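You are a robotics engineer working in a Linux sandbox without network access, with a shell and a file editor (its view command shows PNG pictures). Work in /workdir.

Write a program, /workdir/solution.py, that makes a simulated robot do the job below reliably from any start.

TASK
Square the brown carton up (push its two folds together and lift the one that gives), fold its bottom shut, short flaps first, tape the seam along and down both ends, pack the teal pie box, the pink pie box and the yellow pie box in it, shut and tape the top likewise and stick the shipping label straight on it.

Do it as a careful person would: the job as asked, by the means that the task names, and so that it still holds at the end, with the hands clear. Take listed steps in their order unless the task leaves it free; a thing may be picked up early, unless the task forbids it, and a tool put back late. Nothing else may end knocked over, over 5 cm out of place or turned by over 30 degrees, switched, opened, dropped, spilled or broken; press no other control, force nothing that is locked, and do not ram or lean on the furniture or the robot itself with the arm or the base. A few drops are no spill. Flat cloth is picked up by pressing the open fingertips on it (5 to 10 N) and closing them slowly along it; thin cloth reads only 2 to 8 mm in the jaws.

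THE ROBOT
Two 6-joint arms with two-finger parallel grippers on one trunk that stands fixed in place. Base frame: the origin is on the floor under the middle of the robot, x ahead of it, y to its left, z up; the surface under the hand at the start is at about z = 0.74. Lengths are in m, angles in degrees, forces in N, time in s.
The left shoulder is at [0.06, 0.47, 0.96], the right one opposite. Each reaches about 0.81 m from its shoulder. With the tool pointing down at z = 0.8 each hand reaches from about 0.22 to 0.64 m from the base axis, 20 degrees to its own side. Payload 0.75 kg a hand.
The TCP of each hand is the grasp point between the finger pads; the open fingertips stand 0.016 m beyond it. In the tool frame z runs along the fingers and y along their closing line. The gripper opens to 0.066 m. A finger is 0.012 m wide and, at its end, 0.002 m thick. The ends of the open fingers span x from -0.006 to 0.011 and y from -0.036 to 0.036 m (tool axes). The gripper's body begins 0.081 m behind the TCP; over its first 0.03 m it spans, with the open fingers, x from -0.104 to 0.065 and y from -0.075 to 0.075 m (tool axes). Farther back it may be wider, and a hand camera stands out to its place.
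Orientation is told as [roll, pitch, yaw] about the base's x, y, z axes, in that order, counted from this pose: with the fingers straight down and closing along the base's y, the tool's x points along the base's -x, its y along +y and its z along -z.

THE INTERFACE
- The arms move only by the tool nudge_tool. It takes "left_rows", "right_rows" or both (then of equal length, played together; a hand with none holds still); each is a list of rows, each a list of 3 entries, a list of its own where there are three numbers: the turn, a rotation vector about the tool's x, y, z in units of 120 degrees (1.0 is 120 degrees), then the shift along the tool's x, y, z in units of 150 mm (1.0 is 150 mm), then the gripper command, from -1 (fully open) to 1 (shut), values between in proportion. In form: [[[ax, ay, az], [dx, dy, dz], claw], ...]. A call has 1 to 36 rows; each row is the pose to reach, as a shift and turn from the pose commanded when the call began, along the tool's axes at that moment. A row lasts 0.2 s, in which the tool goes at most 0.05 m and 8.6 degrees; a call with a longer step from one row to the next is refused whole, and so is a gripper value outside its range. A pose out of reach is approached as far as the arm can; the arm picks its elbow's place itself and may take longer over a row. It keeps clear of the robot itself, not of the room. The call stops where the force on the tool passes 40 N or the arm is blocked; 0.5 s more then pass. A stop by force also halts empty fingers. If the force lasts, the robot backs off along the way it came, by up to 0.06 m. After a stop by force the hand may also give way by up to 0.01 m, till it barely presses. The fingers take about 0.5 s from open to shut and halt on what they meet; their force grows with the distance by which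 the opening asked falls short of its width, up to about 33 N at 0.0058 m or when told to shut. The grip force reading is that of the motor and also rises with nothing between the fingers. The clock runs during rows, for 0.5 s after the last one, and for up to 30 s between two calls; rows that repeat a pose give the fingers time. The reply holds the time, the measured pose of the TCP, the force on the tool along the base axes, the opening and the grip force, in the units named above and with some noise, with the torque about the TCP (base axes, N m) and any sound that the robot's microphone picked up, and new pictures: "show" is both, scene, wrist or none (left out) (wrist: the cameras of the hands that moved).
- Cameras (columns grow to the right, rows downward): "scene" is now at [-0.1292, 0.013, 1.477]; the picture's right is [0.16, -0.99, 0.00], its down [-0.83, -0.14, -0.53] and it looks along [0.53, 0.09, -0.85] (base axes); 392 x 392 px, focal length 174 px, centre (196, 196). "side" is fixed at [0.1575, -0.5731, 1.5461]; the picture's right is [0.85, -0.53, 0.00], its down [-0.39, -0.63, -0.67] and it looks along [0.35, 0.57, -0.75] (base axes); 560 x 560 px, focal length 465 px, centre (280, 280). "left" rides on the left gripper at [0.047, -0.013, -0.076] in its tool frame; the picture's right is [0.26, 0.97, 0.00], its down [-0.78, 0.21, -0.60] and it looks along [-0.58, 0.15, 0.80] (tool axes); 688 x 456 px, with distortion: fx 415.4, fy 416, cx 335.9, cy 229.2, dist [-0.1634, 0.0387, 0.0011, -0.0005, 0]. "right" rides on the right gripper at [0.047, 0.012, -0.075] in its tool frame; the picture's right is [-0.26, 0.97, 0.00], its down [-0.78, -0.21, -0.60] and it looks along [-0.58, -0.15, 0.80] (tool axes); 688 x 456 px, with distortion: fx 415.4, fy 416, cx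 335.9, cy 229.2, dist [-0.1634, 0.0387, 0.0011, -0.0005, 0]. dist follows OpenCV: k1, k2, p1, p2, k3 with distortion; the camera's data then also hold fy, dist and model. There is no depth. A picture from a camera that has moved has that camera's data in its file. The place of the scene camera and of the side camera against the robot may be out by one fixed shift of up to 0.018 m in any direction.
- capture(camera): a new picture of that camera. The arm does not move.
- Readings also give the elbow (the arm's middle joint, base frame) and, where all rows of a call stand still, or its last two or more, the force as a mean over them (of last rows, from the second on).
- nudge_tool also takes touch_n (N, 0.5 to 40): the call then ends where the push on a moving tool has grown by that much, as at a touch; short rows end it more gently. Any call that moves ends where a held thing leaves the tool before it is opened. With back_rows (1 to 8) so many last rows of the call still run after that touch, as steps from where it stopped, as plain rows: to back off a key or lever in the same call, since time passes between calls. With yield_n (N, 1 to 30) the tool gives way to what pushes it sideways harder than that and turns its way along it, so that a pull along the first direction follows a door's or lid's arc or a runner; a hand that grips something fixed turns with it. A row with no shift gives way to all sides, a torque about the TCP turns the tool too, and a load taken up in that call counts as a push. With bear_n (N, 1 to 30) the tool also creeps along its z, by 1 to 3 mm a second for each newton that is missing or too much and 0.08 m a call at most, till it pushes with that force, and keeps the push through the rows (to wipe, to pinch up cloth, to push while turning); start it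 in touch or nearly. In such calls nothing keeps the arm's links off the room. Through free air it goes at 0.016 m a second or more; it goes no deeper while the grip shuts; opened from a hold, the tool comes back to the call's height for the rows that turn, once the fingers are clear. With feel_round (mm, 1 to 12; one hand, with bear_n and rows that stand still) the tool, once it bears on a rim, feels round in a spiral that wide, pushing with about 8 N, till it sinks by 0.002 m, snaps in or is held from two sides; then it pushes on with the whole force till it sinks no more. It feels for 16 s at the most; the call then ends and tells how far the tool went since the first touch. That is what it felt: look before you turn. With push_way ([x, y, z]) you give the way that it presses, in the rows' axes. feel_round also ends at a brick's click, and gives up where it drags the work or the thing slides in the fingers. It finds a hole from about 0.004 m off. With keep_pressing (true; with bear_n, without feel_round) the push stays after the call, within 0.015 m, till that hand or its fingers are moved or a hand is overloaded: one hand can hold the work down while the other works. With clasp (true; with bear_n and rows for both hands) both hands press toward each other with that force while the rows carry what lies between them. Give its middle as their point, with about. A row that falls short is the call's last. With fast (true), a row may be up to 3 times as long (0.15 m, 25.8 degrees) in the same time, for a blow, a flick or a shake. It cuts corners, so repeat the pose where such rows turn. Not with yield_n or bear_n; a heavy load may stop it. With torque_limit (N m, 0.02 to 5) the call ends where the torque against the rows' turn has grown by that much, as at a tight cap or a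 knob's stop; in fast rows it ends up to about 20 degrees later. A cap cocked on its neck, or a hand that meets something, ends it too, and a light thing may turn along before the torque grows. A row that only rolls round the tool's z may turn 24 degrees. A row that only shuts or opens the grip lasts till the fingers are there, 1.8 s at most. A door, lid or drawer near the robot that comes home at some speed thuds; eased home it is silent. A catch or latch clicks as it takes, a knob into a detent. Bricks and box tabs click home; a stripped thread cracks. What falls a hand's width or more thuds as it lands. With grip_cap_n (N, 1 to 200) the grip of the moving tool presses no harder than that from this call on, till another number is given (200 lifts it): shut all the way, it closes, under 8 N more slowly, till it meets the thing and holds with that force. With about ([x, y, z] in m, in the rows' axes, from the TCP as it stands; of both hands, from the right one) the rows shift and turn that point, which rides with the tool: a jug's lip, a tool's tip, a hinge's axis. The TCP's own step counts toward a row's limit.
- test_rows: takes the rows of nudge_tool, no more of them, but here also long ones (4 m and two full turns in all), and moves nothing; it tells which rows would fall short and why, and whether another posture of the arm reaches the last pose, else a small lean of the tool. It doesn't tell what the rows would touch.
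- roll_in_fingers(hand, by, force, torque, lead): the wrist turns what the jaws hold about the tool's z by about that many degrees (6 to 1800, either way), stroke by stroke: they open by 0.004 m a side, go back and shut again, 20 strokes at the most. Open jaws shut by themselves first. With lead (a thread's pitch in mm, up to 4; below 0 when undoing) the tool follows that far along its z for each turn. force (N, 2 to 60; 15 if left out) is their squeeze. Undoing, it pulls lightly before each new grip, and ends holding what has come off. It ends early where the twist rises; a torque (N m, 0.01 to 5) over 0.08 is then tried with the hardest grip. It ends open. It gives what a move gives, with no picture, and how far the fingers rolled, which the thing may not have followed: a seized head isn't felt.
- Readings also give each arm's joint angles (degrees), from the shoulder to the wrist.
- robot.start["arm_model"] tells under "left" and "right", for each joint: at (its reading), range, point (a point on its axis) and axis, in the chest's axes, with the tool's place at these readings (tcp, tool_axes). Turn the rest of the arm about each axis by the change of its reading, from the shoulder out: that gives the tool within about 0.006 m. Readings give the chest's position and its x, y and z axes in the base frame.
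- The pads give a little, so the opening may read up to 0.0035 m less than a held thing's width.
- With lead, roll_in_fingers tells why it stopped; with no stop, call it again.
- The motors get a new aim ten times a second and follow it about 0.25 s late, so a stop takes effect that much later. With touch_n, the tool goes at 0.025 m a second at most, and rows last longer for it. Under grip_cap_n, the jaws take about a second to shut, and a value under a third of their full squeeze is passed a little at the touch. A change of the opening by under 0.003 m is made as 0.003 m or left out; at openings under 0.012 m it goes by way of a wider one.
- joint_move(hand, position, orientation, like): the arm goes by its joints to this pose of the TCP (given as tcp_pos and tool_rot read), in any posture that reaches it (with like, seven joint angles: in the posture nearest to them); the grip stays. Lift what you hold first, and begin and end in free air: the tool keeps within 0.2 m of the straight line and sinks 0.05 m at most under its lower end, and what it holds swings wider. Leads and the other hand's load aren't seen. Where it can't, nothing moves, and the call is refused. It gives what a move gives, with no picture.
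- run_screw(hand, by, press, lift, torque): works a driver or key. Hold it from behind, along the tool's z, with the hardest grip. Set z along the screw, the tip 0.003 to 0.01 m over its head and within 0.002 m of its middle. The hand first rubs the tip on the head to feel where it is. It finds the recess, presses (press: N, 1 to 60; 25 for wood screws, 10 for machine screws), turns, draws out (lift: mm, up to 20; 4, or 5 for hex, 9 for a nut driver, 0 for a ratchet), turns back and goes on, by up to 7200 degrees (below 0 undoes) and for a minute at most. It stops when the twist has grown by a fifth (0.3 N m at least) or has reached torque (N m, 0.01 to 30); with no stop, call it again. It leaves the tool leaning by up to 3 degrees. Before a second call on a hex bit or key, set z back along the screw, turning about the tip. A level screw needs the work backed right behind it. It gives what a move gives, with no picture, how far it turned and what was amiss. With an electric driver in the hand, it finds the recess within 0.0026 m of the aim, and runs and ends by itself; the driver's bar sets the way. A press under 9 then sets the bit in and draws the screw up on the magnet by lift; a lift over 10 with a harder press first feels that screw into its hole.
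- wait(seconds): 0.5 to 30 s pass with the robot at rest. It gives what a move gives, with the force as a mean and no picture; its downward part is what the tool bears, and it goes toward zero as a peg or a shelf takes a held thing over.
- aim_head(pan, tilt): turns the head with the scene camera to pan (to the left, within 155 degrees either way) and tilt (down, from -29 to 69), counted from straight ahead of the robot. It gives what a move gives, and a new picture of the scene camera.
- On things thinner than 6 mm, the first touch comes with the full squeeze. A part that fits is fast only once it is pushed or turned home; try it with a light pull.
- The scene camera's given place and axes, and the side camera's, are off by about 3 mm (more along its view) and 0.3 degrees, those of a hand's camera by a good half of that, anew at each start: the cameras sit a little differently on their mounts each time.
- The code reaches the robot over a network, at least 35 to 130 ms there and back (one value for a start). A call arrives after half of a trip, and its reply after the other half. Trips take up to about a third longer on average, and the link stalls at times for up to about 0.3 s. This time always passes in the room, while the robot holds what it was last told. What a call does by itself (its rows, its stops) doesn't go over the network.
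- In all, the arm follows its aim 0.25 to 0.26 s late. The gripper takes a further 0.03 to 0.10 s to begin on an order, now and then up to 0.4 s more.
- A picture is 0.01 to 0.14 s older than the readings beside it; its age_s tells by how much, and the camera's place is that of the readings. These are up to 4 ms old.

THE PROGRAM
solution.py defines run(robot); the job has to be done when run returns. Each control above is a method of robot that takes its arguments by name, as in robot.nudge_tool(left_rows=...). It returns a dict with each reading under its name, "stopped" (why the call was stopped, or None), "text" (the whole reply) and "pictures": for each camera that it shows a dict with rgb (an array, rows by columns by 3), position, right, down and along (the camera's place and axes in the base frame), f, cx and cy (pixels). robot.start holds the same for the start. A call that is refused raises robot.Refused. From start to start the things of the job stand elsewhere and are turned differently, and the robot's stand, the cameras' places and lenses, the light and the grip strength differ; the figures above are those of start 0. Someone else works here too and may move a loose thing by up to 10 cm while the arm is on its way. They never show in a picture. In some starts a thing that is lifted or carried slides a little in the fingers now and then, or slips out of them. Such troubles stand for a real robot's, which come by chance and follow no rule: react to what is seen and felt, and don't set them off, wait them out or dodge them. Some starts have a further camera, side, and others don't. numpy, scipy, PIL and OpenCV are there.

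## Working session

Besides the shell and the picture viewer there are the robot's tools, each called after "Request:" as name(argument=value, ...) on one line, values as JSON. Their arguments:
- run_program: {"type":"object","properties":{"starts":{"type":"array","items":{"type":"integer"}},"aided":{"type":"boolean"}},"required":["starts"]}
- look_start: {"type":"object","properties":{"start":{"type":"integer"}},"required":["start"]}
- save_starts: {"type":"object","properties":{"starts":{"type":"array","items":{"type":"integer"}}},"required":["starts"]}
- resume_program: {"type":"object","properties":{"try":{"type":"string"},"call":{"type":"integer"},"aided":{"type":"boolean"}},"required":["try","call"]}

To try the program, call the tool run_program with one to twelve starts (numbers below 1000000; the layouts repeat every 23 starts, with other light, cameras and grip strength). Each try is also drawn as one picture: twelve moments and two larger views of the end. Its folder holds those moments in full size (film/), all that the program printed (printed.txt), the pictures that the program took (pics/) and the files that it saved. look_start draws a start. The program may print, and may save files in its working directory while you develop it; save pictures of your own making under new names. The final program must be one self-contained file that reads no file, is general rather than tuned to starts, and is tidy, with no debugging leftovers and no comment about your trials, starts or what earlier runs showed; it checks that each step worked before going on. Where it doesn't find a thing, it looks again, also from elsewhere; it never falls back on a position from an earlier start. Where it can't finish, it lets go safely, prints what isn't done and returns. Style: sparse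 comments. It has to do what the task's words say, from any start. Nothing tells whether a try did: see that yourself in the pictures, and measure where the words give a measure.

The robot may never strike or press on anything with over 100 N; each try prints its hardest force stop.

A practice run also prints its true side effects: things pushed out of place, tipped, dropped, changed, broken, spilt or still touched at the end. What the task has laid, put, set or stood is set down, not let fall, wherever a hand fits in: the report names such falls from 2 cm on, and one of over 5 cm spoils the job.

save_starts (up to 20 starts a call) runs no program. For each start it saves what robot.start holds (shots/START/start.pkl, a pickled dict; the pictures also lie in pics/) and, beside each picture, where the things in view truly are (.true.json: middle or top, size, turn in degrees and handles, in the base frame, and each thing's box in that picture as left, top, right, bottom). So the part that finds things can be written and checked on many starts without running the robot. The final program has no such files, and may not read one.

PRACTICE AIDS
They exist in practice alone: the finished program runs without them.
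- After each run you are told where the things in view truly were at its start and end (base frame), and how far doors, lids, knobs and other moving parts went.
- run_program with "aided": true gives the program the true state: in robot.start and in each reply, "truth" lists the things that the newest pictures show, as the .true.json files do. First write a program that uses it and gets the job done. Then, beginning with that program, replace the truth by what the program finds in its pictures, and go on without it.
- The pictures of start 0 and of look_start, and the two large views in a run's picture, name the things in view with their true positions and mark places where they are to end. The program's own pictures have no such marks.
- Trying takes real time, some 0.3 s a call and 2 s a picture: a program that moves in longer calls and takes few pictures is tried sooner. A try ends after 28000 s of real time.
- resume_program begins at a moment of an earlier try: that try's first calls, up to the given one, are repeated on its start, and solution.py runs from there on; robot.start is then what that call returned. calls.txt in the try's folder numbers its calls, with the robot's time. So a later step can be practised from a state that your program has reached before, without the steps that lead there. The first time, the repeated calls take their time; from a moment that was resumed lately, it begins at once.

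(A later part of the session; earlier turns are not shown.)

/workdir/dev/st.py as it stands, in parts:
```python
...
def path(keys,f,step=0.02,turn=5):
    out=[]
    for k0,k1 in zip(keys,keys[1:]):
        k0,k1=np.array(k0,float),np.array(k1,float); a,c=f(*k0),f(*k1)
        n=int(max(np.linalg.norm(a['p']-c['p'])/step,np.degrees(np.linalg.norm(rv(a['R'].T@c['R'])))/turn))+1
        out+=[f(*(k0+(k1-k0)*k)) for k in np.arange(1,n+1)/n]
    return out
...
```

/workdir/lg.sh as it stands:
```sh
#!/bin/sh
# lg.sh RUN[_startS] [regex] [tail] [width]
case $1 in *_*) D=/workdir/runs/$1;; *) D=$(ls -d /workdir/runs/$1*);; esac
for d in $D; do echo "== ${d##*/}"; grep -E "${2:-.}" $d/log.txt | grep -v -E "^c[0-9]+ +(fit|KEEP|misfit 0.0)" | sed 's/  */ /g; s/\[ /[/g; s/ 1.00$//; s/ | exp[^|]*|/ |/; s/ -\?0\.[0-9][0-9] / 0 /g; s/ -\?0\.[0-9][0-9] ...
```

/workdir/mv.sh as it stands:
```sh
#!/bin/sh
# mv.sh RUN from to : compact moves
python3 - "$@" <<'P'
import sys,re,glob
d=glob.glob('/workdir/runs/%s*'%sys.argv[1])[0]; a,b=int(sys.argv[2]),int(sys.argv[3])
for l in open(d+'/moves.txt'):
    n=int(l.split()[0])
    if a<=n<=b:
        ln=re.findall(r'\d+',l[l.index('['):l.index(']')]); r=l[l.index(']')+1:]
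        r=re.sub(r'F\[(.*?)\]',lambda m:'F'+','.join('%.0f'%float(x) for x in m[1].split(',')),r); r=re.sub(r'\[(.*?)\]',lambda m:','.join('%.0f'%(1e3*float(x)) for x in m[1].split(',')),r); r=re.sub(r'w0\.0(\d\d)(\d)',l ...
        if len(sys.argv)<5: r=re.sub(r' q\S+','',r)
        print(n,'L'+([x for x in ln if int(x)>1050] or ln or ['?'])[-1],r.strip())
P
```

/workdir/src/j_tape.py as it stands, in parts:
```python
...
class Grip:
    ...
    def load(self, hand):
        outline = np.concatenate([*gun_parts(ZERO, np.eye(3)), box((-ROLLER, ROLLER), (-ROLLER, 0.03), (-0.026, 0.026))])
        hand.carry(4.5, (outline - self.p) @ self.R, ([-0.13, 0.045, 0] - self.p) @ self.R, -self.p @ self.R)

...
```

```bash
cd /workdir && cat src/g_*.py src/e_*.py
```

```text
# ---------------------------------------------------------------- survey and calibration

HEAD_AIMS = (-6, 38), (-12, 50), (4, 46)
CALIBRATION_VIEWS = {
    'left': [(-50, 20, 10, 0.36), (-40, 20, 30, 0.33), (-50, 20, -80, 0.27), (-30, 20, -100, 0.31), (10, 20, 40, 0.3),
             (40, 20, 0, 0.35), (70, 20, 100, 0.35)],
    'right': [(80, 20, 0, 0.41), (100, -40, -10, 0.27), (10, -15, -90, 0.27), (-20, 20, -10, 0.34), (-70, 20, -30, 0.36),
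              (-100, -50, -80, 0.34), (-30, -5, 100, 0.26)]}


def find_flat(view):
    return find(view, FLAT, (0.5, -0.15), 0.33)


def survey(bot):
    """Finds the table's edge and the flat carton with the scene camera."""
    for name in HANDS:
        bot.travel(name, AWAY[name])
    for pan, tilt in HEAD_AIMS:
        bot.call('aim_head', pan=pan, tilt=tilt)
        view = bot.snap('scene')
        bot.white['scene'] = table_white([view])
        view.balance(bot.white['scene'])
        bot.edge = table_edge(view)
        place = find_flat(view)
        if place is not None:
            bot.carton = Lying(*place, 2)
            return view
    raise Trouble('the flat carton was not found')


def calibration_views(bot, hand):
    views = []
    for how in CALIBRATION_VIEWS[hand.name]:
        aim = hand.viewing(bot.carton.at(0, 0.18, 0) + Y * (0.08 if hand is bot.left else -0.02), *how)
        inward = unit((hand.arm.shoulder - aim.p) * [1, 1, 0])
        for slid in (aim.moved(inward * by) for by in np.arange(0, 0.13, 0.02)):
            if hand.reaches(slid, 0.15) and bot.room(hand, hand.posture(slid)) > 0.03:
                bot.travel(hand.name, slid)
                bot.grip(hand.name, hand.w, 1)
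                views.append(bot.snap(hand.name))
                break
    bot.travel(hand.name, AWAY[hand.name])
    bot.white[hand.name] = table_white(views)
    for view in views:
        view.balance(bot.white[hand.name])
    return views


def solve_calibration(bot, views):
    """Fits the joints' offsets and the mounts of arms and cameras so that all views agree on the flat carton."""
    def shape(values):
        bot.head = values[3:9]
        for hand, own in zip(bot.hands.values(), values[9:].reshape(2, 14)):
            hand.q = hand.q + own[:6] - hand.offset
            hand.offset, hand.mount, hand.arm.base = own[:6], own[6:12], rot((*own[12:], 0))
        for view in views:
            bot.place(view)
        return FLAT.shape(values[:3])

    def mount(shift, turn):
        return np.r_[[shift] * 3, np.radians([turn] * 3)]

    arm = np.r_[np.radians([0.7, 0.4, 0.4, 2, 2, 2]), mount(0.002, 0.15), np.radians([0.3, 0.3])]
    found = fit(shape, np.r_[bot.carton.values[:3], np.zeros(34)], np.r_[0.02, 0.02, 3, mount(0.012, 0.3), arm, arm],
                views, BROWN, (0.045, 0.025, 0.012, 0.006, 0.003, 0.002), 0.0003)
    shape(found.values)
    return found


def calibrate(bot):
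    before = survey(bot)
    views = [view for hand in bot.hands.values() for view in calibration_views(bot, hand)]
    after = bot.view('scene')
    place = find_flat(after)
    need(place is not None and abs((place - bot.carton.values[:3]) / [0.003, 0.003, 1]).max() < 1, 'the carton was moved')
    found = solve_calibration(bot, [before, after] + views)
    need(found.match > 0.7, 'the cameras do not agree on the carton')
    bot.carton, bot.edge, bot.before = Lying(*found.values[:3], 2), table_edge(after), after


def seek(bot, name, kind, spots, tilt=-20, reach=0.26, short=0.0):
    """Looks for a thing with a hand's camera, at one spot after the other or somewhat short of it."""
    for x, y in spots:
        bot.face(name, np.array([x - short, y, TABLE + 0.03]), 0.42, tilt=tilt)
        place = find(bot.view(name), kind, (x, y), reach, bot.carton.parts())
        if place is not None:
            return place
    raise Trouble('the %s was not found' % kind.name)


def find_gun(bot):
    bot.gun = seek(bot, 'right', GUN, [(0.5, -0.52), (0.5, -0.62), (0.55, -0.42), (0.42, -0.45)], short=0.08)
    bot.things['gun'] = gun_blocks(bot.gun)


def find_label(bot):
    bot.label = seek(bot, 'left', LABEL, [(0.66, 0.13), (0.62, 0.24), (0.62, 0.02)], 20, 0.2)
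    bot.things['feeder'] = feeder_blocks(bot.label)


def note_pies(bot, spot, reach):
    """Notes the unpacked pie boxes that the left camera shows round a spot, and returns their colours."""
    view, seen = bot.view('left'), set()
    for colour in PIES:
        place = None if colour in bot.packed else find(view, PIES[colour], spot, reach, bot.carton.parts())
        if place is not None:
            bot.pies[colour], bot.things[colour] = place, pie_parts(place)
            seen.add(colour)
    return seen


def find_pies(bot):
    wanted = set(PIES) - set(bot.packed)
    for spot in ((0.44, 0.2), (0.42, 0.29), (0.42, 0.08), (0.52, 0.2), (0.34, 0.2), (0.45, -0.1)):
        bot.face('left', np.r_[spot, PIE_LEVEL], 0.42)
        wanted -= note_pies(bot, spot, 0.24)
        if not wanted:
            return
    raise Trouble('the %s pie box was not found' % min(wanted))


def find_things(bot):
    find_gun(bot)
    find_pies(bot)
    find_label(bot)
    bot.things.pop('unknown', None)


# ---------------------------------------------------------------- looking at the carton

def refit(views, guess):
    """The carton that the views show near the guess, and a score up to 1."""
    found = fit(lambda values: guess.like(*values).parts(), guess.values, guess.spread, views, BROWN, wobble=0.003)
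    carton = guess.like(*found.values)
    parts = carton.parts()
    whole = [view for view in views if view.depth(np.concatenate(parts)).min() > 0.02]
    return found.match - 2 * np.mean([misfit(view, parts, BROWN) for view in whole]), carton


def flap_scores(view, flaps, others):
    """How well each of the flaps fills the carton's silhouette, and how clearly its rim shows."""
    votes = evidence(view, BROWN) * (view.hidden == 0) * ~grown(view.silhouette(others), 0.002 * view.scale)
    shade, scores = np.log(view.light), []
    for flap in flaps:
        rim = np.linspace(flap[2:4].mean(0), flap[6:].mean(0), 30)
        pixels = view.pixel(rim)
        across = unit(pixels[-1] - pixels[0])[::-1] * [1, -1] * view.blur / 2
        contrast = np.ptp(sample(shade, np.array([pixels - across, pixels, pixels + across])), axis=0)
        shown = view.inside(pixels) & (sample(view.hidden, pixels[None])[0] < 0.3) & ~view.screened(rim, others)
        filled = votes[view.silhouette([flap]) > 0].sum() / view.scale ** 2
        scores.append(np.mean((np.minimum(contrast / 0.3, 1) - 0.4) * shown) + filled / 0.004)
    return np.array(scores)


def scan_flaps(views, carton, expected):
    """Turns one flap after the other to where the views show it."""
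    flaps = list(carton.flaps)
    for i in (FAR, NEAR, LEFT, RIGHT):
        if i in (LEFT, RIGHT) and max(flaps[FAR], flaps[NEAR]) > 25:
            flaps[i] = 89
            continue
        angles = np.arange(0 if carton.inverted or i in (LEFT, RIGHT) else -60, 91, 2)
        choices = [carton.with_flaps(*flaps[:i], angle, *flaps[i + 1:]).parts() for angle in angles]
        turned = [parts.pop(3 * i + 1) for parts in choices]
        scores = sum(flap_scores(view, turned, choices[0]) for view in views)
        flaps[i] = angles[np.argmax(scores - 0.5 * np.tanh(abs(angles - expected[i]) / 30))]
    return carton.with_flaps(*flaps)


def recognise(views, guess):
    score, carton = refit(views, guess)
    for _ in range(2):
        if isinstance(carton, Standing) and score > 0:
            other = scan_flaps(views, carton, guess.flaps)
            if abs(np.subtract(other.flaps, carton.flaps)).max() < 4:
                return score, other
            score, carton = refit(views, other)
    return score, carton


def look(bot, *names, also=()):
    """Measures the carton with the scene camera and those of the named hands, which move off it for that."""
    for name in sorted(names, key=lambda name: norm(bot.hands[name].tip - bot.carton.centre)):
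        bot.face(name, bot.carton.centre, 0.42, -21 if name == 'left' else 32, 5)
    views = [bot.view(name) for name in ('scene', *names)]
    results = [recognise(views, bot.carton)]
    if results[0][0] < 0.6:
        votes = evidence(views[0], BROWN)
        for guess in [bot.carton, *bot.carton.variants(), *also]:
            places = [(guess.x, guess.y, guess.yaw + by) for by in range(-45, 46, 9)]
            place = search(views[0], votes, lambda values: guess.like(*values).parts(), places, 0.15, 0.008)[1]
            results.append(recognise(views, guess.like(*place)))
    score, carton = max(results, key=lambda result: result[0])
    need(score > 0.3, 'the carton was not recognised')
    bot.carton, bot.before = carton, views[0]
    return views


def shifted(before, after, parts):
    """How much better the carton's earlier picture fits somewhere else than where it was."""
    pattern, votes = (evidence(view, BROWN) * (view.hidden == 0) for view in (before, after))
    pattern *= grown(before.silhouette(parts), 4)
    scores = cv2.matchTemplate(np.pad(votes, 30), pattern, cv2.TM_CCORR)
    return (scores.max() - scores[30, 30]) / abs(pattern).sum()


def still_there(bot):
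    need(shifted(bot.before, bot.view('scene'), bot.carton.parts()) < 0.02, 'the carton has been moved')


# ---------------------------------------------------------------- the other things

GUN_LEVEL, PIE_LEVEL, LABEL_LEVEL = TABLE + 0.033, TABLE + 0.022, TABLE + 0.075
LABEL_LENGTH, LABEL_BAND = 0.114, 0.019


def level(yaw):
    return heading(yaw), heading(yaw + 90), Z


def gun_parts(roller, axes):
    """Roll and handle. From the roller's middle the axes run forward, toward the roll and along the roller."""
    ring = [(0.0545 * cos(a) - 0.1045, 0.0545 * sin(a) + 0.06, z) for a in range(0, 360, 20) for z in (-0.025, 0.024)]
    bar = [(u, 0.033 + w * s, z * t) for w, z in ((0.0114, 0.007), (0.009, 0.0118), (0.004, 0.014))
           for u in (-0.2945, -0.1645) for s in (-1, 1) for t in (-1, 1)]
    return [roller + np.array(points) @ np.array(axes) for points in (ring, bar)]


def lying_gun(values):
    return gun_parts(np.r_[values[:2], GUN_LEVEL], level(values[2]))


def pie_parts(values):
    z = values[3] if len(values) > 3 else PIE_LEVEL
    return [block(np.r_[values[:2], z], level(values[2]), (-0.059, 0.059), (-0.024, 0.024), (-0.018, 0.018))]


def label_parts(values):
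    """The label's white part, from the middle of its free edge."""
    z = values[3] if len(values) > 3 else LABEL_LEVEL
    return [block(np.r_[values[:2], z], level(values[2]), (0, LABEL_LENGTH - LABEL_BAND), (-0.038, 0.038), (-0.0002, 0))]


def gun_blocks(values):
    spans = [((-0.16, -0.05), (0.005, 0.115), (0, 0.06)), ((-0.165, 0.012), (-0.015, 0.05), (0, 0.06)),
             ((-0.295, -0.165), (0.022, 0.044), (0, 0.047))]
    return [block(np.r_[values[:2], TABLE], level(values[2]), *span) for span in spans]


def feeder_blocks(label):
    return [block(np.r_[label[:2], TABLE], level(label[2]), *span) for span in
            (((0.02, 0.145), (-0.06, 0.06), (0, 0.075)), ((0, 0.02), (-0.038, 0.038), (0.055, 0.075)))]


@dataclass(frozen=True)
class Kind:
    """What a thing looks like: shape(x, y, yaw), its tint, its yaws, how much room is round it and how well it has to match."""
    name: str
    shape: object
    tint: Tint
    yaws: range
    rim: float = 0.006
    match: float = 0.33


FLAT = Kind('flat carton', lambda values: Lying(*values, 2).parts(), BROWN, range(-175, 0, 8))
GUN = Kind('tape gun', lying_gun, BROWN, range(-60, 61, 10))
LABEL = Kind('label', label_parts, WHITE, range(-50, 51, 10), 0.012, 0.6)
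PIES = {name: Kind(name + ' pie box', pie_parts, tint, range(0, 180, 15)) for name, tint in PIE_TINTS.items()}


def find(view, kind, middle, reach, ignore=()):
    """Searches the table within reach of a point, but not the parts to be ignored; returns (x, y, yaw) or None."""
    top = np.concatenate(kind.shape(ZERO))[:, 2].max()
    region = block(np.r_[middle[:2], 0], np.eye(3), (-reach, reach), (-reach, reach), (TABLE, top))
    inside = view.silhouette([region]) > view.silhouette([part for part in ignore if view.depth(part).min() > 0.02])
    votes = np.where(inside, evidence(view, kind.tint), -1).astype(np.float32)
    place = middle
    for limit in (reach, 0.02):
        score, place = search(view, votes, kind.shape, [(*place[:2], yaw) for yaw in kind.yaws], limit, kind.rim)
    found = fit(kind.shape, place, [0.02, 0.02, 8], [view], kind.tint, (0.012, 0.006, 0.003, 0.002))
    shown = view.inside(view.pixel(np.concatenate(kind.shape(found.values)))).mean()
    sure = score > 0.5 and found.match > kind.match and shown > 0.7 and (found.doubt < [0.004, 0.004, 3]).all()
    return found.values if sure else None


def table_edge(view):
    """Where the table begins, ahead of the robot."""
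    points = grid(0.15, 0.42, -0.55, 0.3, 0.004) + Z * TABLE
    pixels = view.pixel(points)
    plain = (abs(sample(view.share(BROWN), pixels)) < 0.05) & (sample(view.light, pixels) > 1.9)
    rows = plain.mean(1)
    steps = [rows[i:i + 4].min() - rows[i - 4:i].min() for i in range(4, len(rows) - 4)]
    return points[4 + int(np.argmax(steps)), 0, 0]
```

```bash
cd /workdir && ./lg.sh 078_start4 . 400 150 | awk '{n=substr($1,2)+0; if (n>=330 && n<=390) print}' | head -30; ./mv.sh 078_start4 396 416; ./lg.sh 078_start5 'open_for_packing|inside|pack_pies' 40 150
```

```text
c341 look turn_back s0.74,0.85 | got 387 -112 69 92 2 -6 12 0 | true 387 -112 70 92 1 -5 14 -0
c346 look pack_pies s0.86 | got 387 -112 69 92 2 -6 14 0 | true 387 -112 70 92 1 -5 14 -0
c346 inside [] []
c348 find teal pie box 456 270 -4 m0.71 | err 6 -1 -0.10
c348 find pink pie box 448 190 -4 m0.93 | err 4 -0 -0.34
c348 find yellow pie box 441 108 -3 m0.35 | err 2 -4 0.60
c365 look open_for_packing s0.88 | got 349 -56 0 92 2 -6 14 0 | true 348 -57 0 92 1 -5 14 -0
c388 look open_for_packing s0.90 | got 346 -55 0 92 -46 -6 14 0 | true 346 -57 0 92 -46 -6 14 -0
c390 find teal pie box 455 271 -4 m1.00 | err 4 0 -0.17
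c390 find pink pie box 445 191 -5 m0.50 | err 0 -0 -0.96
c390 find yellow pie box None m0.00 | err None
396 L2102 l 452,265,825 F-1,0,-7 w47
397 L2103 l 450,266,957 F0,-0,-6 w47
399 L1077 l 430,275,1016 F0,0,-7 w47
400 L1077 l 341,40,976 F-7,8,-3 w47
401 L2106 l 386,-70,884 F-7,14,-1 w47
402 L2107 l 384,-72,882 F0,-1,3 w47
403 L2107 l 384,-71,880 F-2,3,0 w47
404 L2107 l 385,-69,881 F12,-20,-2 w47
405 L2108 l 390,-71,825 F1,-3,6 w47
406 L2109 l 390,-72,822 F3,-3,12 w47
407 L2109 l 388,-72,816 F-8,14,9 w47
408 L2109 l 384,-71,816 F3,-7,5 w47
409 L2110 l 384,-74,806 F-6,10,18 w47
410 L474 l 375,-74,790 F2,-8,10 w58
411 L2117 l 344,39,976 F8,-11,1 w57
412 L1077 l 286,89,1083 F1,0,-4 w66
413 L1077 r 308,-222,1079 F4,4,2 w66
== 078_start5
c358 look pack_pies s0.84 | got 385 -111 69 93 0 0 0 0 | true 384 -111 69 93 0 0 0 0
c358 inside [] []
c373 look open_for_packing s0.87 | got 348 -41 0 93 0 0 0 0 | true 346 -41 0 93 0 0 0 0
c395 look open_for_packing s0.85 | got 346 -38 0 92 -48 2 0 0 | true 346 -41 0 93 -46 0 0 0
c422 look open_for_packing s0.82 | got 346 -39 0 92 -48 2 0 2 | true 346 -41 0 93 -46 0 0 0
c422 inside ['teal'] [[54, 6, 23]]
c447 look open_for_packing s0.85 | got 346 -39 0 92 -48 2 0 0 | true 346 -41 0 93 -46 0 0 0
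c447 inside ['teal', 'pink'] [[53, 6, 23], [-59, 3, 23]]
c481 look open_for_packing s0.86 | got 344 -39 0 92 -48 2 0 0 | true 344 -41 0 93 -46 0 0 0
c481 inside ['teal', 'pink', 'yellow'] [[75, 8, 23], [-73, 2, 23], [1, 4, 20]]
```

```bash
cd /workdir && cat src/d_*.py; ./lg.sh 078_start4 'look' 400 130 | head -14; grep -h -E "look (turn_back|pack_pies)" runs/07[4-8]*/log.txt | sed 's/.*| true//' | awk '{print $5,$6,$7,$8}' | sort | uniq -c | sort -k1,1nr | head -30
```

```text
# ---------------------------------------------------------------- the carton's shape

LONG, SHORT, HEIGHT, BOARD, FLAP = 0.21, 0.15, 0.101, 0.0034, 0.076
FAR, NEAR, LEFT, RIGHT = range(4)


def carton_parts(centre, a, b, corner, upper, lower):
    """Walls and flaps. a runs along the long walls, b across; upper and lower are the flaps' angles."""
    c = np.cross(a, b)
    slant = a * cos(corner) + b * sin(corner)
    out = a * sin(corner) - b * cos(corner)
    sides = [(-slant * SHORT / 2, a, -b, LONG, 0), (slant * SHORT / 2, a, b, LONG, 0),
             (a * LONG / 2, slant, out, SHORT, 0.004), (-a * LONG / 2, slant, -out, SHORT, 0.004)]
    parts = []
    for i, (middle, along, normal, width, short) in enumerate(sides):
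        edge = HEIGHT / 2 - short
        parts.append(block(centre + middle, (along, c, normal), (-width / 2, width / 2), (-edge, edge), (0, BOARD)))
        for end, angle in ((c, upper[i]), (-c, lower[i])):
            axes = along, end * cos(angle) - normal * sin(angle), normal * cos(angle) + end * sin(angle)
            thick = np.interp(angle, (0, 90), (0, -BOARD / 2)) + np.array([0, BOARD])
            parts.append(block(centre + middle + end * edge, axes, (0.003 - width / 2, width / 2 - 0.003), (0, FLAP), thick))
    return parts


class Lying:
    """The carton on one long wall: that wall's middle, its heading, and the corner's angle (2 when flat)."""

    def __init__(self, x, y, yaw, corner):
        self.values = self.x, self.y, self.yaw, self.corner = x, y, yaw, corner
        self.along, self.away = heading(yaw), heading(yaw + 90)
        self.axes = about(Z, yaw + 90)
        self.centre = self.at(0, LONG / 2 + SHORT / 2 * cos(corner), BOARD + SHORT / 2 * sin(corner))
        self.spread = 0.02, 0.02, 6, 0.1 if corner < 3 else 12

    def at(self, away, along, height):
        """A point measured from the middle of the lower left fold."""
        return np.array([self.x, self.y, TABLE]) + self.away * away + self.along * (along - LONG / 2) + Z * height

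    def like(self, *values):
        return Lying(*values, *self.values[len(values):])

    def variants(self):
        return [Lying(*self.values[:3], corner) for corner in (2, 20, 45, 75, 100)]

    def parts(self):
        return carton_parts(self.centre, self.along, Z, self.corner, [0] * 4, [0] * 4)


class Standing:
    """The carton on end: the middle and heading of its upper opening, its corner's angle and its upper flaps."""

    def __init__(self, x, y, yaw, corner, *flaps, inverted):
        self.values = (x, y, yaw, corner, *flaps)
        self.x, self.y, self.yaw, self.corner, self.flaps, self.inverted = x, y, yaw, corner, flaps, inverted
        self.a, self.far = heading(yaw), heading(yaw - 90)
        self.top = np.array([x, y, TABLE + HEIGHT + (FLAP if inverted else BOARD / 2)])
        self.centre = self.at(0, 0, -HEIGHT / 2)
        self.shut = min(flaps) > 75
        self.spread = 0.02, 0.02, 6, 6 if inverted else 1, 1, 1, 1, 1

    def at(self, along, far=0.0, height=0.0):
        return self.top + self.a * along + self.far * far + Z * height

    def like(self, *values):
        return Standing(*values, *self.values[len(values):], inverted=self.inverted)

    def with_flaps(self, far=None, near=None, left=None, right=None):
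        flaps = [old if new is None else new for old, new in zip(self.flaps, (far, near, left, right))]
        return self.like(*self.values[:4], *flaps)

    def facing(self, yaw):
        """The same carton, described with the heading that is nearest to yaw."""
        same = abs(nearest(self.yaw, yaw) - yaw) <= 90
        flaps = self.flaps if same else [self.flaps[i] for i in (NEAR, FAR, RIGHT, LEFT)]
        return self.like(self.x, self.y, nearest(self.yaw, yaw, 180), self.corner, *flaps)

    def variants(self):
        return [self.with_flaps(*flaps) for flaps in
                ((0, 0, 0, 0), (0, 0, 60, 60), (40, 0, 85, 85), (48, 48, 88, 88), (90, 90, 90, 90))]

    def parts(self):
        return carton_parts(self.centre, self.a, -self.far, self.corner, self.flaps, [0 if self.inverted else 90] * 4)


def flap_axes(out, angle):
    """The way from a flap's hinge to its edge, and its outer normal; out is the wall's."""
    return Z * cos(angle) - out * sin(angle), out * cos(angle) + Z * sin(angle)


== 078_start4
c72 look square_up s0.94 | got 489 -94 -90 2 | true 489 -92 -90 2
c108 look square_up s0.46,0.46,-0.49,-0.25,0.46,0.46,-0.08 | got 480 -102 -93 68 | true 491 -98 -92 66
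c115 look square_up s0.63 | got 482 -153 -93 67 | true 488 -152 -92 66
c134 look square_up s0.52,0.52,-0.58,-0.44,-0.34,0.52,0.23 | got 483 -148 -94 78 | true 487 -150 -93 78
c153 look turn_over s0.61 | got 407 -128 90 78 0 2 0 0 | true 409 -130 90 78 0 1 0 0.30
c178 look bottom_shorts s0.71 | got 398 -133 90 88 0 4 66 0 | true 400 -133 91 88 0 0 66 0.30
c199 look bottom_shorts s0.75 | got 397 -130 91 90 0 2 64 50 | true 399 -131 92 90 0 1 62 50
c213 look bring_to_work s0.66 | got 401 -115 149 88 2 0 62 46 | true 403 -117 150 88 0 1.00 62 50
c239 look shut_tape s0.62 | got 400 -112 149 90 90 0 89 89 | true 401 -112 150 88 90 0 90 90
c253 look shut_tape s0.81 | got 398 -110 148 88 90 90 89 89 | true 400 -112 149 88 90 90 90 90
c317 look shut_tape s0.56,0.56,-0.17,0.14,0.56,0.55,0.31,0.54,0.42,0.54,0.56 | got 395 -113 148 88 90 90 89 89 | true 399 -114 149
c341 look turn_back s0.74,0.85 | got 387 -112 69 92 2 -6 12 0 | true 387 -112 70 92 1 -5 14 -0
c346 look pack_pies s0.86 | got 387 -112 69 92 2 -6 14 0 | true 387 -112 70 92 1 -5 14 -0
      7 -46 0 1 -0
      6 -46 0.10 0 -0
      4 1 0.30 0 -0
      3 -46 -2 0 0
      2 -46 -0 0 0
      2 0.70 -0.10 0 -0
      2 0.80 0.10 0.90 0
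      2 1 -0 0 -0
      2 1 -0.20 7 -0
      2 1 -0.30 7 -0
      2 1 -0.30 8 -0
      2 1 -5 14 -0
      2 1 0 0 -0
      2 1.00 -0 2 -0
      2 1.00 -0.10 1 -0
      2 1.00 -0.40 1 -0
      2 1.00 -0.60 1 -0
      2 1.00 0.10 0 -0
      2 1.00 0.10 1 -0
      1 -46 -0.20 1 -0
      1 -46 -0.50 7 -0
      1 -46 -6 32 -2
      1 -46 -6 35 -2
      1 -47 -1 0 -0
      1 0.80 0.70 0 -0
      1 1 -0.10 1 -0
      1 1 -0.50 0 0
```

```bash
cd /workdir && cat src/h_*.py
```

```text
# ---------------------------------------------------------------- holding the carton by a flap

def flap_pinch(carton, side, angle=None, along=0.0, lean=0, flip=-1, F=ZERO):
    """The jaws round a long flap of the standing carton: side is 1 for the far one and -1 for the near one."""
    if angle is None:
        angle = carton.flaps[FAR if side > 0 else NEAR]
    edge, normal = flap_axes(carton.far * side, angle)
    hinge = carton.at(along - side * SHORT / 2 * cos(carton.corner), side * SHORT / 2 * sin(carton.corner))
    R = frame(-edge * cos(lean) - carton.a * sin(lean), flip * side * normal)
    return Aim(hinge + edge * 0.055 + normal * BOARD / 2, R, 0, F)


def hinge_pinch(x, y, z, yaw, turn):
    """The jaws round a flap whose hinge has its middle at (x, y, z); the flap is level at turn 0 and upright at 90."""
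    a = heading(yaw)
    inward = about(a, turn) @ heading(yaw - 90)
    return Aim(np.array([x, y, z]) - inward * 0.056, frame(inward * cos(16) + a * sin(16), np.cross(a, inward)), 0)


def upper_hinge(lying):
    middle = lying.centre - lying.away * HEIGHT / 2 + Z * (SHORT * sin(lying.corner) + BOARD) / 2
    return (*middle, lying.yaw + 180, 0)


def pinch(bot, name, aim, then=(), check=True):
    ready = aim.pushing().opened(0.04)
    bot.travel(name, ready.back(0.06).up(0.03), [aim, *then])
    if check:
        still_there(bot)
    bot.go(**{name: ready.back(0.056)})
    bot.go(step=0.015, **{name: ready})
    bot.settle(name)
    bot.grip(name, 0, 3, grip_cap_n=200)
    need(0.001 < bot.hands[name].width < 0.006, 'the fingers missed the flap')


def let_go(bot, name):
    hand = bot.hands[name]
    bot.go(hold=1, **{name: hand.aim.pushing().opened(0.025)})
    bot.go(**{name: hand.aim.back(0.06)})


def slide(bot, goal, grasp=partial(flap_pinch, side=-1), via=()):
    """Drags the carton to the goal (x, y, yaw); grasp(carton) is the right hand's aim."""
    carton = bot.carton
    path = sweep_of(lambda *place: grasp(carton.like(*place)), [carton.values[:3], *via, goal], 0.012, 4)
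    pinch(bot, 'right', grasp(carton), path)
    bot.follow(right=path)
    bot.settle('right', within=0.002, limit=0.03)
    bot.carton = carton.like(*goal)
    let_go(bot, 'right')
    look(bot, *HANDS)


def near_to(carton, goal, within):
    return (abs(np.subtract(carton.values[:3], goal)) < within).all()


# ---------------------------------------------------------------- squaring up

def flat_place(bot):
    """Where both hands can work on the flat carton, clear of the feeder."""
    for y in np.arange(-0.075, -0.12, -0.01):
        place = np.array([max(0.486, bot.edge + 0.152), y, -90])
        if clearance((np.concatenate(FLAT.shape(place)), 0), bot.things['feeder']) > 0.005:
            break
    return place


def drag_flat(bot):
    """Slides the flat carton into place under the fingertips."""
    goal = flat_place(bot)

    def finger(hand, along, lean, *place):
        spot = Lying(*place, 2).at(0, along, np.interp(along, (0, SHORT), (0.008, 0.013)))
        return tip(spot, leaning(lean, bearing(spot - hand.arm.shoulder), True), 0, -2.5 * Z)

    for _ in range(4):
        start = np.array(bot.carton.values[:3])
        if near_to(bot.carton, goal, (0.008, 0.012, 4)):
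            return
        leans = [lean for lean in range(10, 50, 4)
                 if all(bot.left.reaches(finger(bot.left, 0.03, lean, *place).up(0.02), 0.2) for place in (start, goal))]
        if leans:
            spots, end = {'left': (bot.left, 0.03, leans[0]), 'right': (bot.right, 0.27, 15 if start[0] > 0.44 else 2)}, goal
        else:
            spots, end = {'right': (bot.right, 0.18, 25 if start[0] > 0.44 else 10)}, np.r_[goal[:2], start[2]]

        def fingers(*place):
            return tuple(finger(*spot, *place) for spot in spots.values())

        aims = dict(zip(spots, fingers(*start)))
        for name, aim in aims.items():
            bot.travel(name, aim.pushing().up(0.05 + SHORT * sin(bot.carton.corner)).back(0.02))
        still_there(bot)
        bot.go(**{name: aim.pushing().up(0.015) for name, aim in aims.items()})
        offsets = bot.touch(**aims)
        paths = zip(*sweep_of(fingers, [start, end], 0.008))
        bot.follow(**{name: [aim.moved(offset) for aim in path] for name, offset, path in zip(spots, offsets, paths)})
        bot.settle(*spots, within=0.003, limit=0.04)
        bot.carton = Lying(*end, 2)
        bot.withdraw(0.05, **{name: 0.015 * Z for name in spots})
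        look(bot, *HANDS)
    raise Trouble('the flat carton could not be slid into place')


def lift_fold(bot):
    """Holds the lower layer by the strip that sticks out from under the upper one, and lifts the right fold."""
    flat = bot.carton

    def holder(away, height, F=ZERO):
        return tip(flat.at(away, min(0.112, flat.y + 0.19), height + 0.0015), flat.axes @ leaning(48, -5, flip=-1), 0, F)

    def beside(away, along, height, F=ZERO):
        return tip(flat.at(away, along, height + 0.0015), flat.axes @ leaning(45, 90), 0.06, F, y=-0.03)

    def off_gun(away):
        return min(0.012, clearance(bot.right.balls(bot.right.posture(beside(away, 0.38, 0))), bot.things['gun']))

    lifter = partial(beside, max((-0.065, -0.045, -0.025, -0.085), key=off_gun))

    def arc(angle):
        radius = np.interp(angle, (0, 30), (0.139, 0.13))
        return lifter(LONG + radius * cos(angle) + BOARD * sin(angle), radius * sin(angle) + BOARD * (1 - cos(angle)))

    def holding():
        return 0.0015 < bot.left.tip[2] - TABLE - 0.0015 - left[2] < 0.0062

    bot.travel('left', holder(-0.138, 0.07).back(0.03))
    bot.travel('right', lifter(0.38, 0.06).back(0.03))
    still_there(bot)
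    bot.go(left=holder(-0.138, 0.02), right=lifter(0.38, 0.02))
    left, right = bot.touch(left=holder(-0.138, 0, -3 * Z), right=lifter(0.38, 0, -3 * Z))
    bot.go(step=0.005, hold=1, left=holder(-0.136, 0.0062).moved(left), right=lifter(0.38, 0, -1.5 * Z).moved(right))
    for away in (-0.13, -0.124, -0.118):
        bot.settle('left', within=0.001, tries=2)
        bot.go(step=0.002, hold=1, left=holder(away, 0.0062).moved(left))
    bot.go(step=0.002, hold=1, left=holder(-0.118, 0.003, flat.away - 8 * Z).moved(left))
    need(holding(), 'the fingers missed the lower layer')
    bot.go(step=0.004, hold=1, right=lifter(0.348, 0, -1.5 * Z).moved(right))
    for angles in ((1, 15), (15, 40), (40, 127), (127, 50)):
        bot.follow(right=[aim.moved(right) for aim in sweep_of(arc, [(angle,) for angle in angles], 0.012)])
        need(holding(), 'the lower layer slipped away')
    bot.carton = flat.like(*flat.values[:3], 56)
    bot.go(left=bot.left.aim.pushing())
    bot.go(hold=2, left=bot.left.aim.up(0.005).opened(0.012))
    bot.withdraw(left=0.004 * Z - 0.026 * flat.away, right=0.05 * flat.along)
    look(bot, *HANDS)
    need(bot.carton.corner >= 45, 'the carton did not open')


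def left_fold(carton, corner, along=0.0, lean=45):
    """The open fingers low on the left wall."""
    spot = carton.at(-0.016, 0.014 * cos(corner) / sin(corner) - 0.004 + along, 0.017)
    return tip(spot, carton.axes @ leaning(lean, -90, True), 0.06, x=-0.004)


def right_fold(carton, corner, down=0.0, push=0.0):
    """The fingers astride the upper right fold; they open with it, so that they don't wedge."""
    half = min(0.033, 0.041 * sin(corner / 2) + BOARD * cos(corner / 2))
    depth = (half * cos(corner / 2) - BOARD) / sin(corner / 2)
    R = carton.axes @ leaning(90 - corner / 2, 90)
    fold = carton.at(0, LONG + SHORT * cos(corner), BOARD + SHORT * sin(corner))
    return tip(fold + R[:, 2] * depth, R, min(0.066, 2 * half + 0.005), push * R[:, 2] - down * Z)


def push_folds(bot):
    """Pushes the two folds together, then bends the creases on until the carton stays square."""
    carton = bot.carton
    shift = max(0, carton.at(0, 0, 0)[1] + 0.05)
    start = left_fold(carton, carton.corner, -0.016, 25 if shift > 0.03 else 45)
    bot.travel('left', start.up(0.09))
    still_there(bot)
    bot.go(step=0.02, left=start)
    bot.go(step=0.012, turn=3, hold=1, left=left_fold(carton, carton.corner, shift))
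    bot.carton = carton.like(*carton.at(0, LONG / 2 + shift, 0)[:2])
    look(bot, 'right')
    carton = bot.carton
    need(carton.corner > 38, 'the carton sank back')
    start = right_fold(carton, carton.corner)
    bot.travel('right', start.back(0.06).up(0.02).opened(0.066))
    bot.go(right=start.back(0.04).opened(0.066))
    bot.go(step=0.01, right=start.opened(0.066), left=left_fold(carton, carton.corner))
    bot.go(hold=1, right=start)
    corners = np.linspace(min(carton.corner, 85), 92, 12)
    bot.follow(left=[left_fold(carton, corner) for corner in corners],
               right=[right_fold(carton, corner, push=1.5) for corner in corners])
    bot.go(right=right_fold(carton, 92, 4))
    bot.withdraw(0.03, left=0.03 * Z - 0.04 * carton.along)
    bot.go(left=bot.left.aim.moved(0.1 * Z - 0.12 * carton.along - 0.08 * carton.away))
    bot.follow(right=[right_fold(carton, corner, np.interp(corner, (92, 130), (4, 1.5))) for corner in np.linspace(92, 142, 12)]
               + [right_fold(carton, corner, np.interp(corner, (92, 130), (0, 1))) for corner in np.linspace(142, 88, 12)])
    bot.carton = carton.like(*carton.values[:3], 76)
    bot.withdraw(0.03, right=0.04 * Z + 0.04 * carton.along)
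    look(bot, *HANDS)
    need(bot.carton.corner >= 68, 'the carton did not stay square')


def square_up(bot):
    if isinstance(bot.carton, Standing):
        return
    if bot.carton.corner < 45:
        drag_flat(bot)
        lift_fold(bot)
    if bot.carton.corner < 68:
        if not near_to(bot.carton, flat_place(bot) - [0, 0.035, 0], (0.02, 0.06, 8)):
            slide(bot, flat_place(bot), lambda lying: hinge_pinch(*upper_hinge(lying)))
        push_folds(bot)


def upturned(bot):
    return max(0.405, bot.edge + 0.095), -0.125, 90


def turn_over(bot):
    """Takes the carton by a bottom flap and stands it on its top flaps."""
    if isinstance(bot.carton, Standing):
        return
    lying = bot.carton
    standing = Standing(*upturned(bot), lying.corner, 0, 0, 0, 0, inverted=True)
    start, end, yaw = np.array(upper_hinge(lying)[:3]), standing.at(0, (SHORT + BOARD) / 2), lying.yaw + 180
    keys = [(*start, yaw, 0), (*start + 0.02 * Z, yaw, 0)]
    for turn in range(15, 91, 15):
        x, y, _ = start + (end - start) * (turn / 90) ** 2
        keys.append((x, y, TABLE + 0.017 + 0.156 * cos(turn) + 0.177 * sin(turn), yaw + (90 - yaw) * turn / 90, turn))
    path = sweep_of(hinge_pinch, keys)
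    landing = sweep_of(hinge_pinch, [keys[-1], (*end + 0.01 * Z, 90, 92), (*end, 90, 90)], 0.005)
    bot.travel('left', AWAY['left'])
    pinch(bot, 'right', hinge_pinch(*keys[0]), path)
    bot.right.carry(0.8)
    try:
        bot.follow(right=path)
        bot.carton = standing
        bot.follow(right=landing)
    finally:
        bot.right.carry()
    let_go(bot, 'right')
    look(bot, *HANDS, also=[lying])
    need(isinstance(bot.carton, Standing), 'the carton did not stand up')
```

```bash
cd /workdir && cat > dev/tops.py <<'E'
import sys,glob,pickle,os
for run in sys.argv[1:]:
    last={}; out=[]
    for f in sorted(glob.glob('/workdir/runs/%s/v/*.pkl'%run)):
        T=pickle.load(open(f,'rb'))['truth']; n=int(os.path.basename(f)[:4])
        if 'top_shorts' in f or 'ready' in f: break
        for k,v in T.items():
            if k.endswith('top flap'):
                a=v[0].get('now')
                if a is not None and abs(a-last.get(k,0))>2.5: out.append('%d %s %s %.0f'%(n,os.path.basename(f)[5:13],k[2:7],a)); last[k]=a
    print(run,'; '.join(out))
E
python3 dev/tops.py $(ls runs | grep -E '^07[678]')
```

```text
076_start10 
076_start15 231 shut_tap back  3; 318 shut_tap back  -0; 493 open_for front -47
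076_start17 147 square_u left  7; 414 open_for front -46
076_start19 255 shut_tap back  3
076_start20 229 shut_tap back  3; 348 turn_bac back  -0; 390 open_for front -46
076_start4 
077_start10 
077_start15 233 shut_tap back  4; 329 turn_bac back  0; 368 open_for front -46
077_start17 105 square_u left  8; 373 open_for front -46
077_start19 
077_start3 236 shut_tap back  3
077_start4 108 square_u left  5
078_start0 232 shut_tap back  4; 333 turn_bac back  0; 373 open_for front -46
078_start1 236 shut_tap back  3; 338 turn_bac back  0; 377 open_for front -46
078_start10 254 shut_tap back  4
078_start19 252 shut_tap back  4; 332 shut_tap back  1; 396 open_for front -46
078_start2 377 open_for front -46
078_start3 236 shut_tap back  3; 333 turn_bac back  0; 372 open_for front -45
078_start4 106 square_u back  -6; 106 square_u left  13; 110 square_u front -3; 151 turn_ove front -0; 238 shut_tap back  -1; 315 shut_tap back  -4; 386 open_for front -46; 414 open_for left  29; 479 open_for left  32; 557 open_for left  44
078_start5 251 shut_tap back  4; 351 turn_bac back  0; 393 open_for front -46
```

```bash
cd /workdir && cat src/i_*.py
```

```text
# ---------------------------------------------------------------- folding the flaps

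WORK = 0.397, -0.114, 150
FOLDED = 30
CLASP_LEVEL = TABLE + 0.088


def short_push(carton, end, angle, far, lean, side, gap=0.0, force=0.0, radius=None):
    """The shut fingers on the outside of a short flap: end is 1 for the left one and -1 for the right one."""
    out = carton.a * end
    edge, normal = flap_axes(out, angle)
    radius = radius or np.interp(angle, (50, 100, 135), (0.064, 0.045, 0.035))
    hinge = carton.at(end * LONG / 2 - far * cos(carton.corner), far, -0.004)
    R = about(-carton.a, side) @ leaning(np.interp(angle, (0, 60, 130), lean), bearing(-out), flip=-end)
    return tip(hinge + edge * radius + normal * (BOARD + 0.002 + gap), R, 0, -normal * force)


def squared_about(carton, side):
    """The carton with right corners and its far or near wall left in place."""
    return carton.like(*carton.at(-side * SHORT / 2 * cos(carton.corner))[:2], carton.yaw, 90)


def fold_left_short(bot):
    """The right hand holds the far wall while the left one squares the corners and folds the left flap."""
    carton = bot.carton
    square = squared_about(carton, 1)
    pinch(bot, 'right', flap_pinch(carton, 1, along=-0.05, lean=-16))
    hold = bot.right.aim

    def push(angle, far=0.058, **how):
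        return short_push(square, 1, angle, far, (35, 28, 16), 24, **how)

    start = push(0, -0.055, gap=0.02 + SHORT * max(0, cos(carton.corner)), radius=0.01)
    bot.travel('left', start.up(0.1), [push(angle) for angle in range(0, 140, 20)])
    bot.go(left=start)
    bot.go(step=0.008, hold=1, left=push(0, -0.055, gap=-0.003, force=0.5, radius=0.01))
    bot.go(left=push(0, -0.055, gap=0.025, radius=0.01))
    bot.go(left=push(0, gap=0.025))
    bot.settle('left')
    bot.go(step=0.008, left=push(0))
    angles = np.arange(2, 137, 4)
    bot.follow(left=[push(angle, force=2) for angle in angles],
               right=[hold.pushing(square.a * np.interp(angle, (0, 10, 100, 130), (0, 2, 2, 0))) for angle in angles])
    bot.follow(left=[push(angle) for angle in range(130, 45, -8)], right=[hold])
    bot.carton = square.with_flaps(left=66)
    bot.withdraw(0.04, left=0.04 * square.a - 0.02 * square.far + 0.04 * Z)
    let_go(bot, 'right')
    look(bot, *HANDS)


def fold_right_short(bot):
    """The left hand holds the near wall while the right one folds the right flap."""
    carton = bot.carton
    pinch(bot, 'left', flap_pinch(carton, -1, along=0.065, lean=30, flip=1))
    hold = bot.left.aim

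    def push(angle, **how):
        return short_push(carton, -1, angle, np.interp(angle, (70, 115), (-0.035, 0.015)), (30, 25, 16),
                          np.interp(angle, (70, 120), (0, 12)), **how)

    bot.travel('right', push(0, gap=0.03).up(0.05), [push(angle) for angle in range(0, 130, 20)])
    bot.go(right=push(0, gap=0.03))
    bot.go(step=0.008, right=push(0))
    angles = np.arange(4, 122, 4)
    bot.follow(right=[push(angle, force=min(4, 1 + angle / 4)) for angle in angles],
               left=[hold.pushing(-carton.a * np.interp(angle, (0, 30, 60, 100), (1, 4.5, 4, 0))) for angle in angles])
    bot.follow(right=[push(angle) for angle in range(116, 40, -8)], left=[hold])
    bot.carton = carton.with_flaps(right=53)
    bot.withdraw(right=ZERO)
    let_go(bot, 'left')
    look(bot, *HANDS)


def fold_bottom_shorts(bot):
    for flap, fold in ((LEFT, fold_left_short), (RIGHT, fold_right_short)):
        if bot.carton.flaps[flap] < FOLDED:
            bot.carton = bot.carton.facing(90)
            if not near_to(bot.carton, upturned(bot), (0.025, 0.025, 12)):
                slide(bot, upturned(bot))
            fold(bot)
            need(bot.carton.flaps[flap] >= FOLDED, 'a short flap did not stay folded')


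def fold_top_shorts(bot):
    """Both hands fold the short flaps at once, so that their pushes cancel."""
    carton = bot.carton
    if min(carton.flaps[LEFT], carton.flaps[RIGHT]) >= FOLDED:
        return

    def push(angle, **how):
        sides = {'left': (1, np.interp(angle, (60, 120), (0, 10))), 'right': (-1, np.interp(angle, (60, 120), (20, 10)))}
        return {name: short_push(carton, end, angle, 0, (28, 25, 18), side, **how) for name, (end, side) in sides.items()}

    def play(steps):
        bot.follow(**{name: [step[name] for step in steps] for name in HANDS})

    for name, aim in push(0, gap=0.025).items():
        bot.travel(name, aim.up(0.05), [push(angle)[name] for angle in range(0, 140, 20)])
    still_there(bot)
    bot.go(**push(0, gap=0.025))
    bot.go(step=0.008, **push(0))
    play([push(angle, force=min(3, 1 + angle / 4)) for angle in range(2, 132, 4)])
    play([push(angle) for angle in range(126, 50, -8)])
    bot.carton = carton.with_flaps(left=66, right=66)
    bot.withdraw(0.08, left=ZERO, right=ZERO)
    look(bot, *HANDS)
    need(min(bot.carton.flaps[LEFT], bot.carton.flaps[RIGHT]) >= FOLDED, 'the short flaps did not stay folded')


def clasp(x, y, z, line, turn, dip, gap=0.0, force=5.0):
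    """Both open grippers astride opposite upright edges; line runs from the right hand to the left one."""
    spun = about(heading(line), turn)
    aims = []
    for side in (1, -1):
        out = heading(line) * side
        R = frame(-out * cos(dip) - spun[:, 2] * sin(dip), -spun @ heading(line + 90))
        corner = (-0.004 if R[:, 0] @ out > 0 else 0.006) * min(1, abs(dip) / 9)
        aims.append(tip(np.array([x, y, z]) + out * (0.105 + gap), R, 0.066, -out * force, x=corner))
    return tuple(aims)


def between_hands(bot, keys, result):
    """Clasps the carton where it stands, carries it through the keys and lets go."""
    carton = bot.carton
    keys = [(carton.x, carton.y, CLASP_LEVEL, carton.yaw - 28, 0, 33), *keys]
    paths = dict(zip(HANDS, zip(*sweep_of(clasp, keys, 0.01, 4))))

    def both(key, gap=0.0, force=0.0):
        return dict(zip(HANDS, clasp(*key, gap, force)))

    for name, aim in both(keys[0], 0.02).items():
        bot.travel(name, aim.up(0.13), paths[name])
    still_there(bot)
    bot.go(**both(keys[0], 0.02))
    bot.go(step=0.015, **both(keys[0], 0.006))
    bot.settle(*HANDS)
    bot.left.firm = bot.right.firm = True
    try:
        bot.go(hold=2, **both(keys[0], force=5))
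        bot.follow(**paths)
        bot.go(hold=1, **both(keys[-1]))
    finally:
        bot.left.firm = bot.right.firm = False
    bot.carton = result
    bot.go(**both(keys[-1], 0.05))
    bot.withdraw(0.11, left=ZERO, right=ZERO)
    look(bot, *HANDS, also=[carton])


def bring_to_work(bot):
    """Puts the carton where it is shut, taped and labelled."""
    for _ in range(3):
        carton = bot.carton = bot.carton.facing(WORK[2] - 20)
        folded = max(carton.flaps[FAR], carton.flaps[NEAR]) > FOLDED
        if near_to(carton, WORK, (0.016, 0.016, 7) if folded else (0.01, 0.01, 5)):
            return
        if folded:
            between_hands(bot, [(*WORK[:2], CLASP_LEVEL, WORK[2] - 28, 0, 33)], carton.like(*WORK))
        else:
            slide(bot, WORK)
    need(near_to(bot.carton, WORK, (0.02, 0.02, 8)), 'the carton could not be slid into place')


def near_sweep(carton, angle, gap=0.0, force=0.0):
    """One finger of the left hand on the near flap; once that is shut, the other one rests on the far flap."""
    w = 0.034
    edge, normal = flap_axes(-carton.far, angle)
    spot = carton.at(0.05, w / 2 - SHORT / 2, 0.004) + edge * (SHORT - w) / 2 + normal * (BOARD + gap)
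    return tip(spot, leaning(45, carton.yaw + 180, True, -1), w, -normal * force)


def hold_flaps(bot):
    """The left hand sweeps the near flap shut and stays on both long flaps."""
    carton = bot.carton
    near = min(carton.flaps[NEAR], 89)
    start = near_sweep(carton, near, 0.016)
    bot.travel('left', start.up(0.04), [near_sweep(carton, angle) for angle in range(0, 91, 15)])
    bot.go(step=0.015, left=start)
    bot.settle('left', within=0.003)
    bot.go(step=0.006, left=near_sweep(carton, near))
    bot.follow(left=[near_sweep(carton, near + (90 - near) * share, force=np.interp(share, (0, 0.33, 1), (1, 4, 7)))
                     for share in np.linspace(0, 1, 18)])
    bot.go(hold=1, left=near_sweep(carton, 90, force=9))
    bot.carton = carton.with_flaps(90, 90, 90, 90)


def shut_long_flaps(bot):
    """Ends with the left hand holding both long flaps down."""
    carton = bot.carton
    far, near = carton.flaps[FAR], carton.flaps[NEAR]

    def twist(angle, down=0.0):
        return flap_pinch(carton, 1, angle, 0.09, 50, F=-down * Z)

    def across_shorts(height, far=0.015, down=0.0):
        R = about(-carton.a, 20) @ leaning(46.5, carton.yaw)
        return tip(carton.at(0.055, far, height), R, 0, -down * Z, x=0.006)

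    def on_far_flap(angle, down=0.0):
        height = BOARD + 0.002 + (SHORT / 2 - 0.02) * cos(angle) / sin(angle)
        return tip(carton.at(-0.04, 0.02, height), leaning(25, carton.yaw, True), 0, -down * Z)

    pinch(bot, 'left', twist(far), [twist(angle) for angle in range(0, 80, 10)])
    if far < 30:
        bot.travel('right', across_shorts(0.13))
        bot.go(right=across_shorts(0.05))
        bot.go(step=0.008, hold=1, right=across_shorts(-0.005, down=10))
        bot.follow(left=[twist(angle, 2) for angle in np.linspace(far, 40, 9)])
        bot.go(right=across_shorts(0.02, 0.005))
        bot.go(right=across_shorts(0.11, 0))
    bot.follow(left=[twist(angle, 4) for angle in np.linspace(max(far, 40), 70, 7)])
    bot.carton = carton.with_flaps(70, near, 88, 88)
    bot.travel('right', on_far_flap(70).up(0.09))
    bot.go(right=on_far_flap(70).up(0.012))
    bot.go(step=0.005, right=on_far_flap(70, 4))
    bot.go(hold=1, left=twist(70).opened(0.008))
    bot.go(step=0.015, left=twist(70).opened(0.008).back(0.045).moved(0.014 * carton.a))
    bot.go(step=0.004, hold=1, right=on_far_flap(90, 10))
    need(bot.right.tip[2] < carton.top[2] + 0.017, 'the far flap did not shut')
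    bot.go(left=bot.left.aim.up(0.09))
    bot.carton = carton.with_flaps(90, near, 89, 89)
    look(bot, 'left')
    hold_flaps(bot)
    bot.withdraw(0.03, right=0.02 * Z)
    bot.go(right=bot.right.aim.moved(0.07 * Z + 0.08 * heading(carton.yaw + 130)))
    look(bot, 'right')
    need(bot.carton.shut, 'the flaps did not shut')
```

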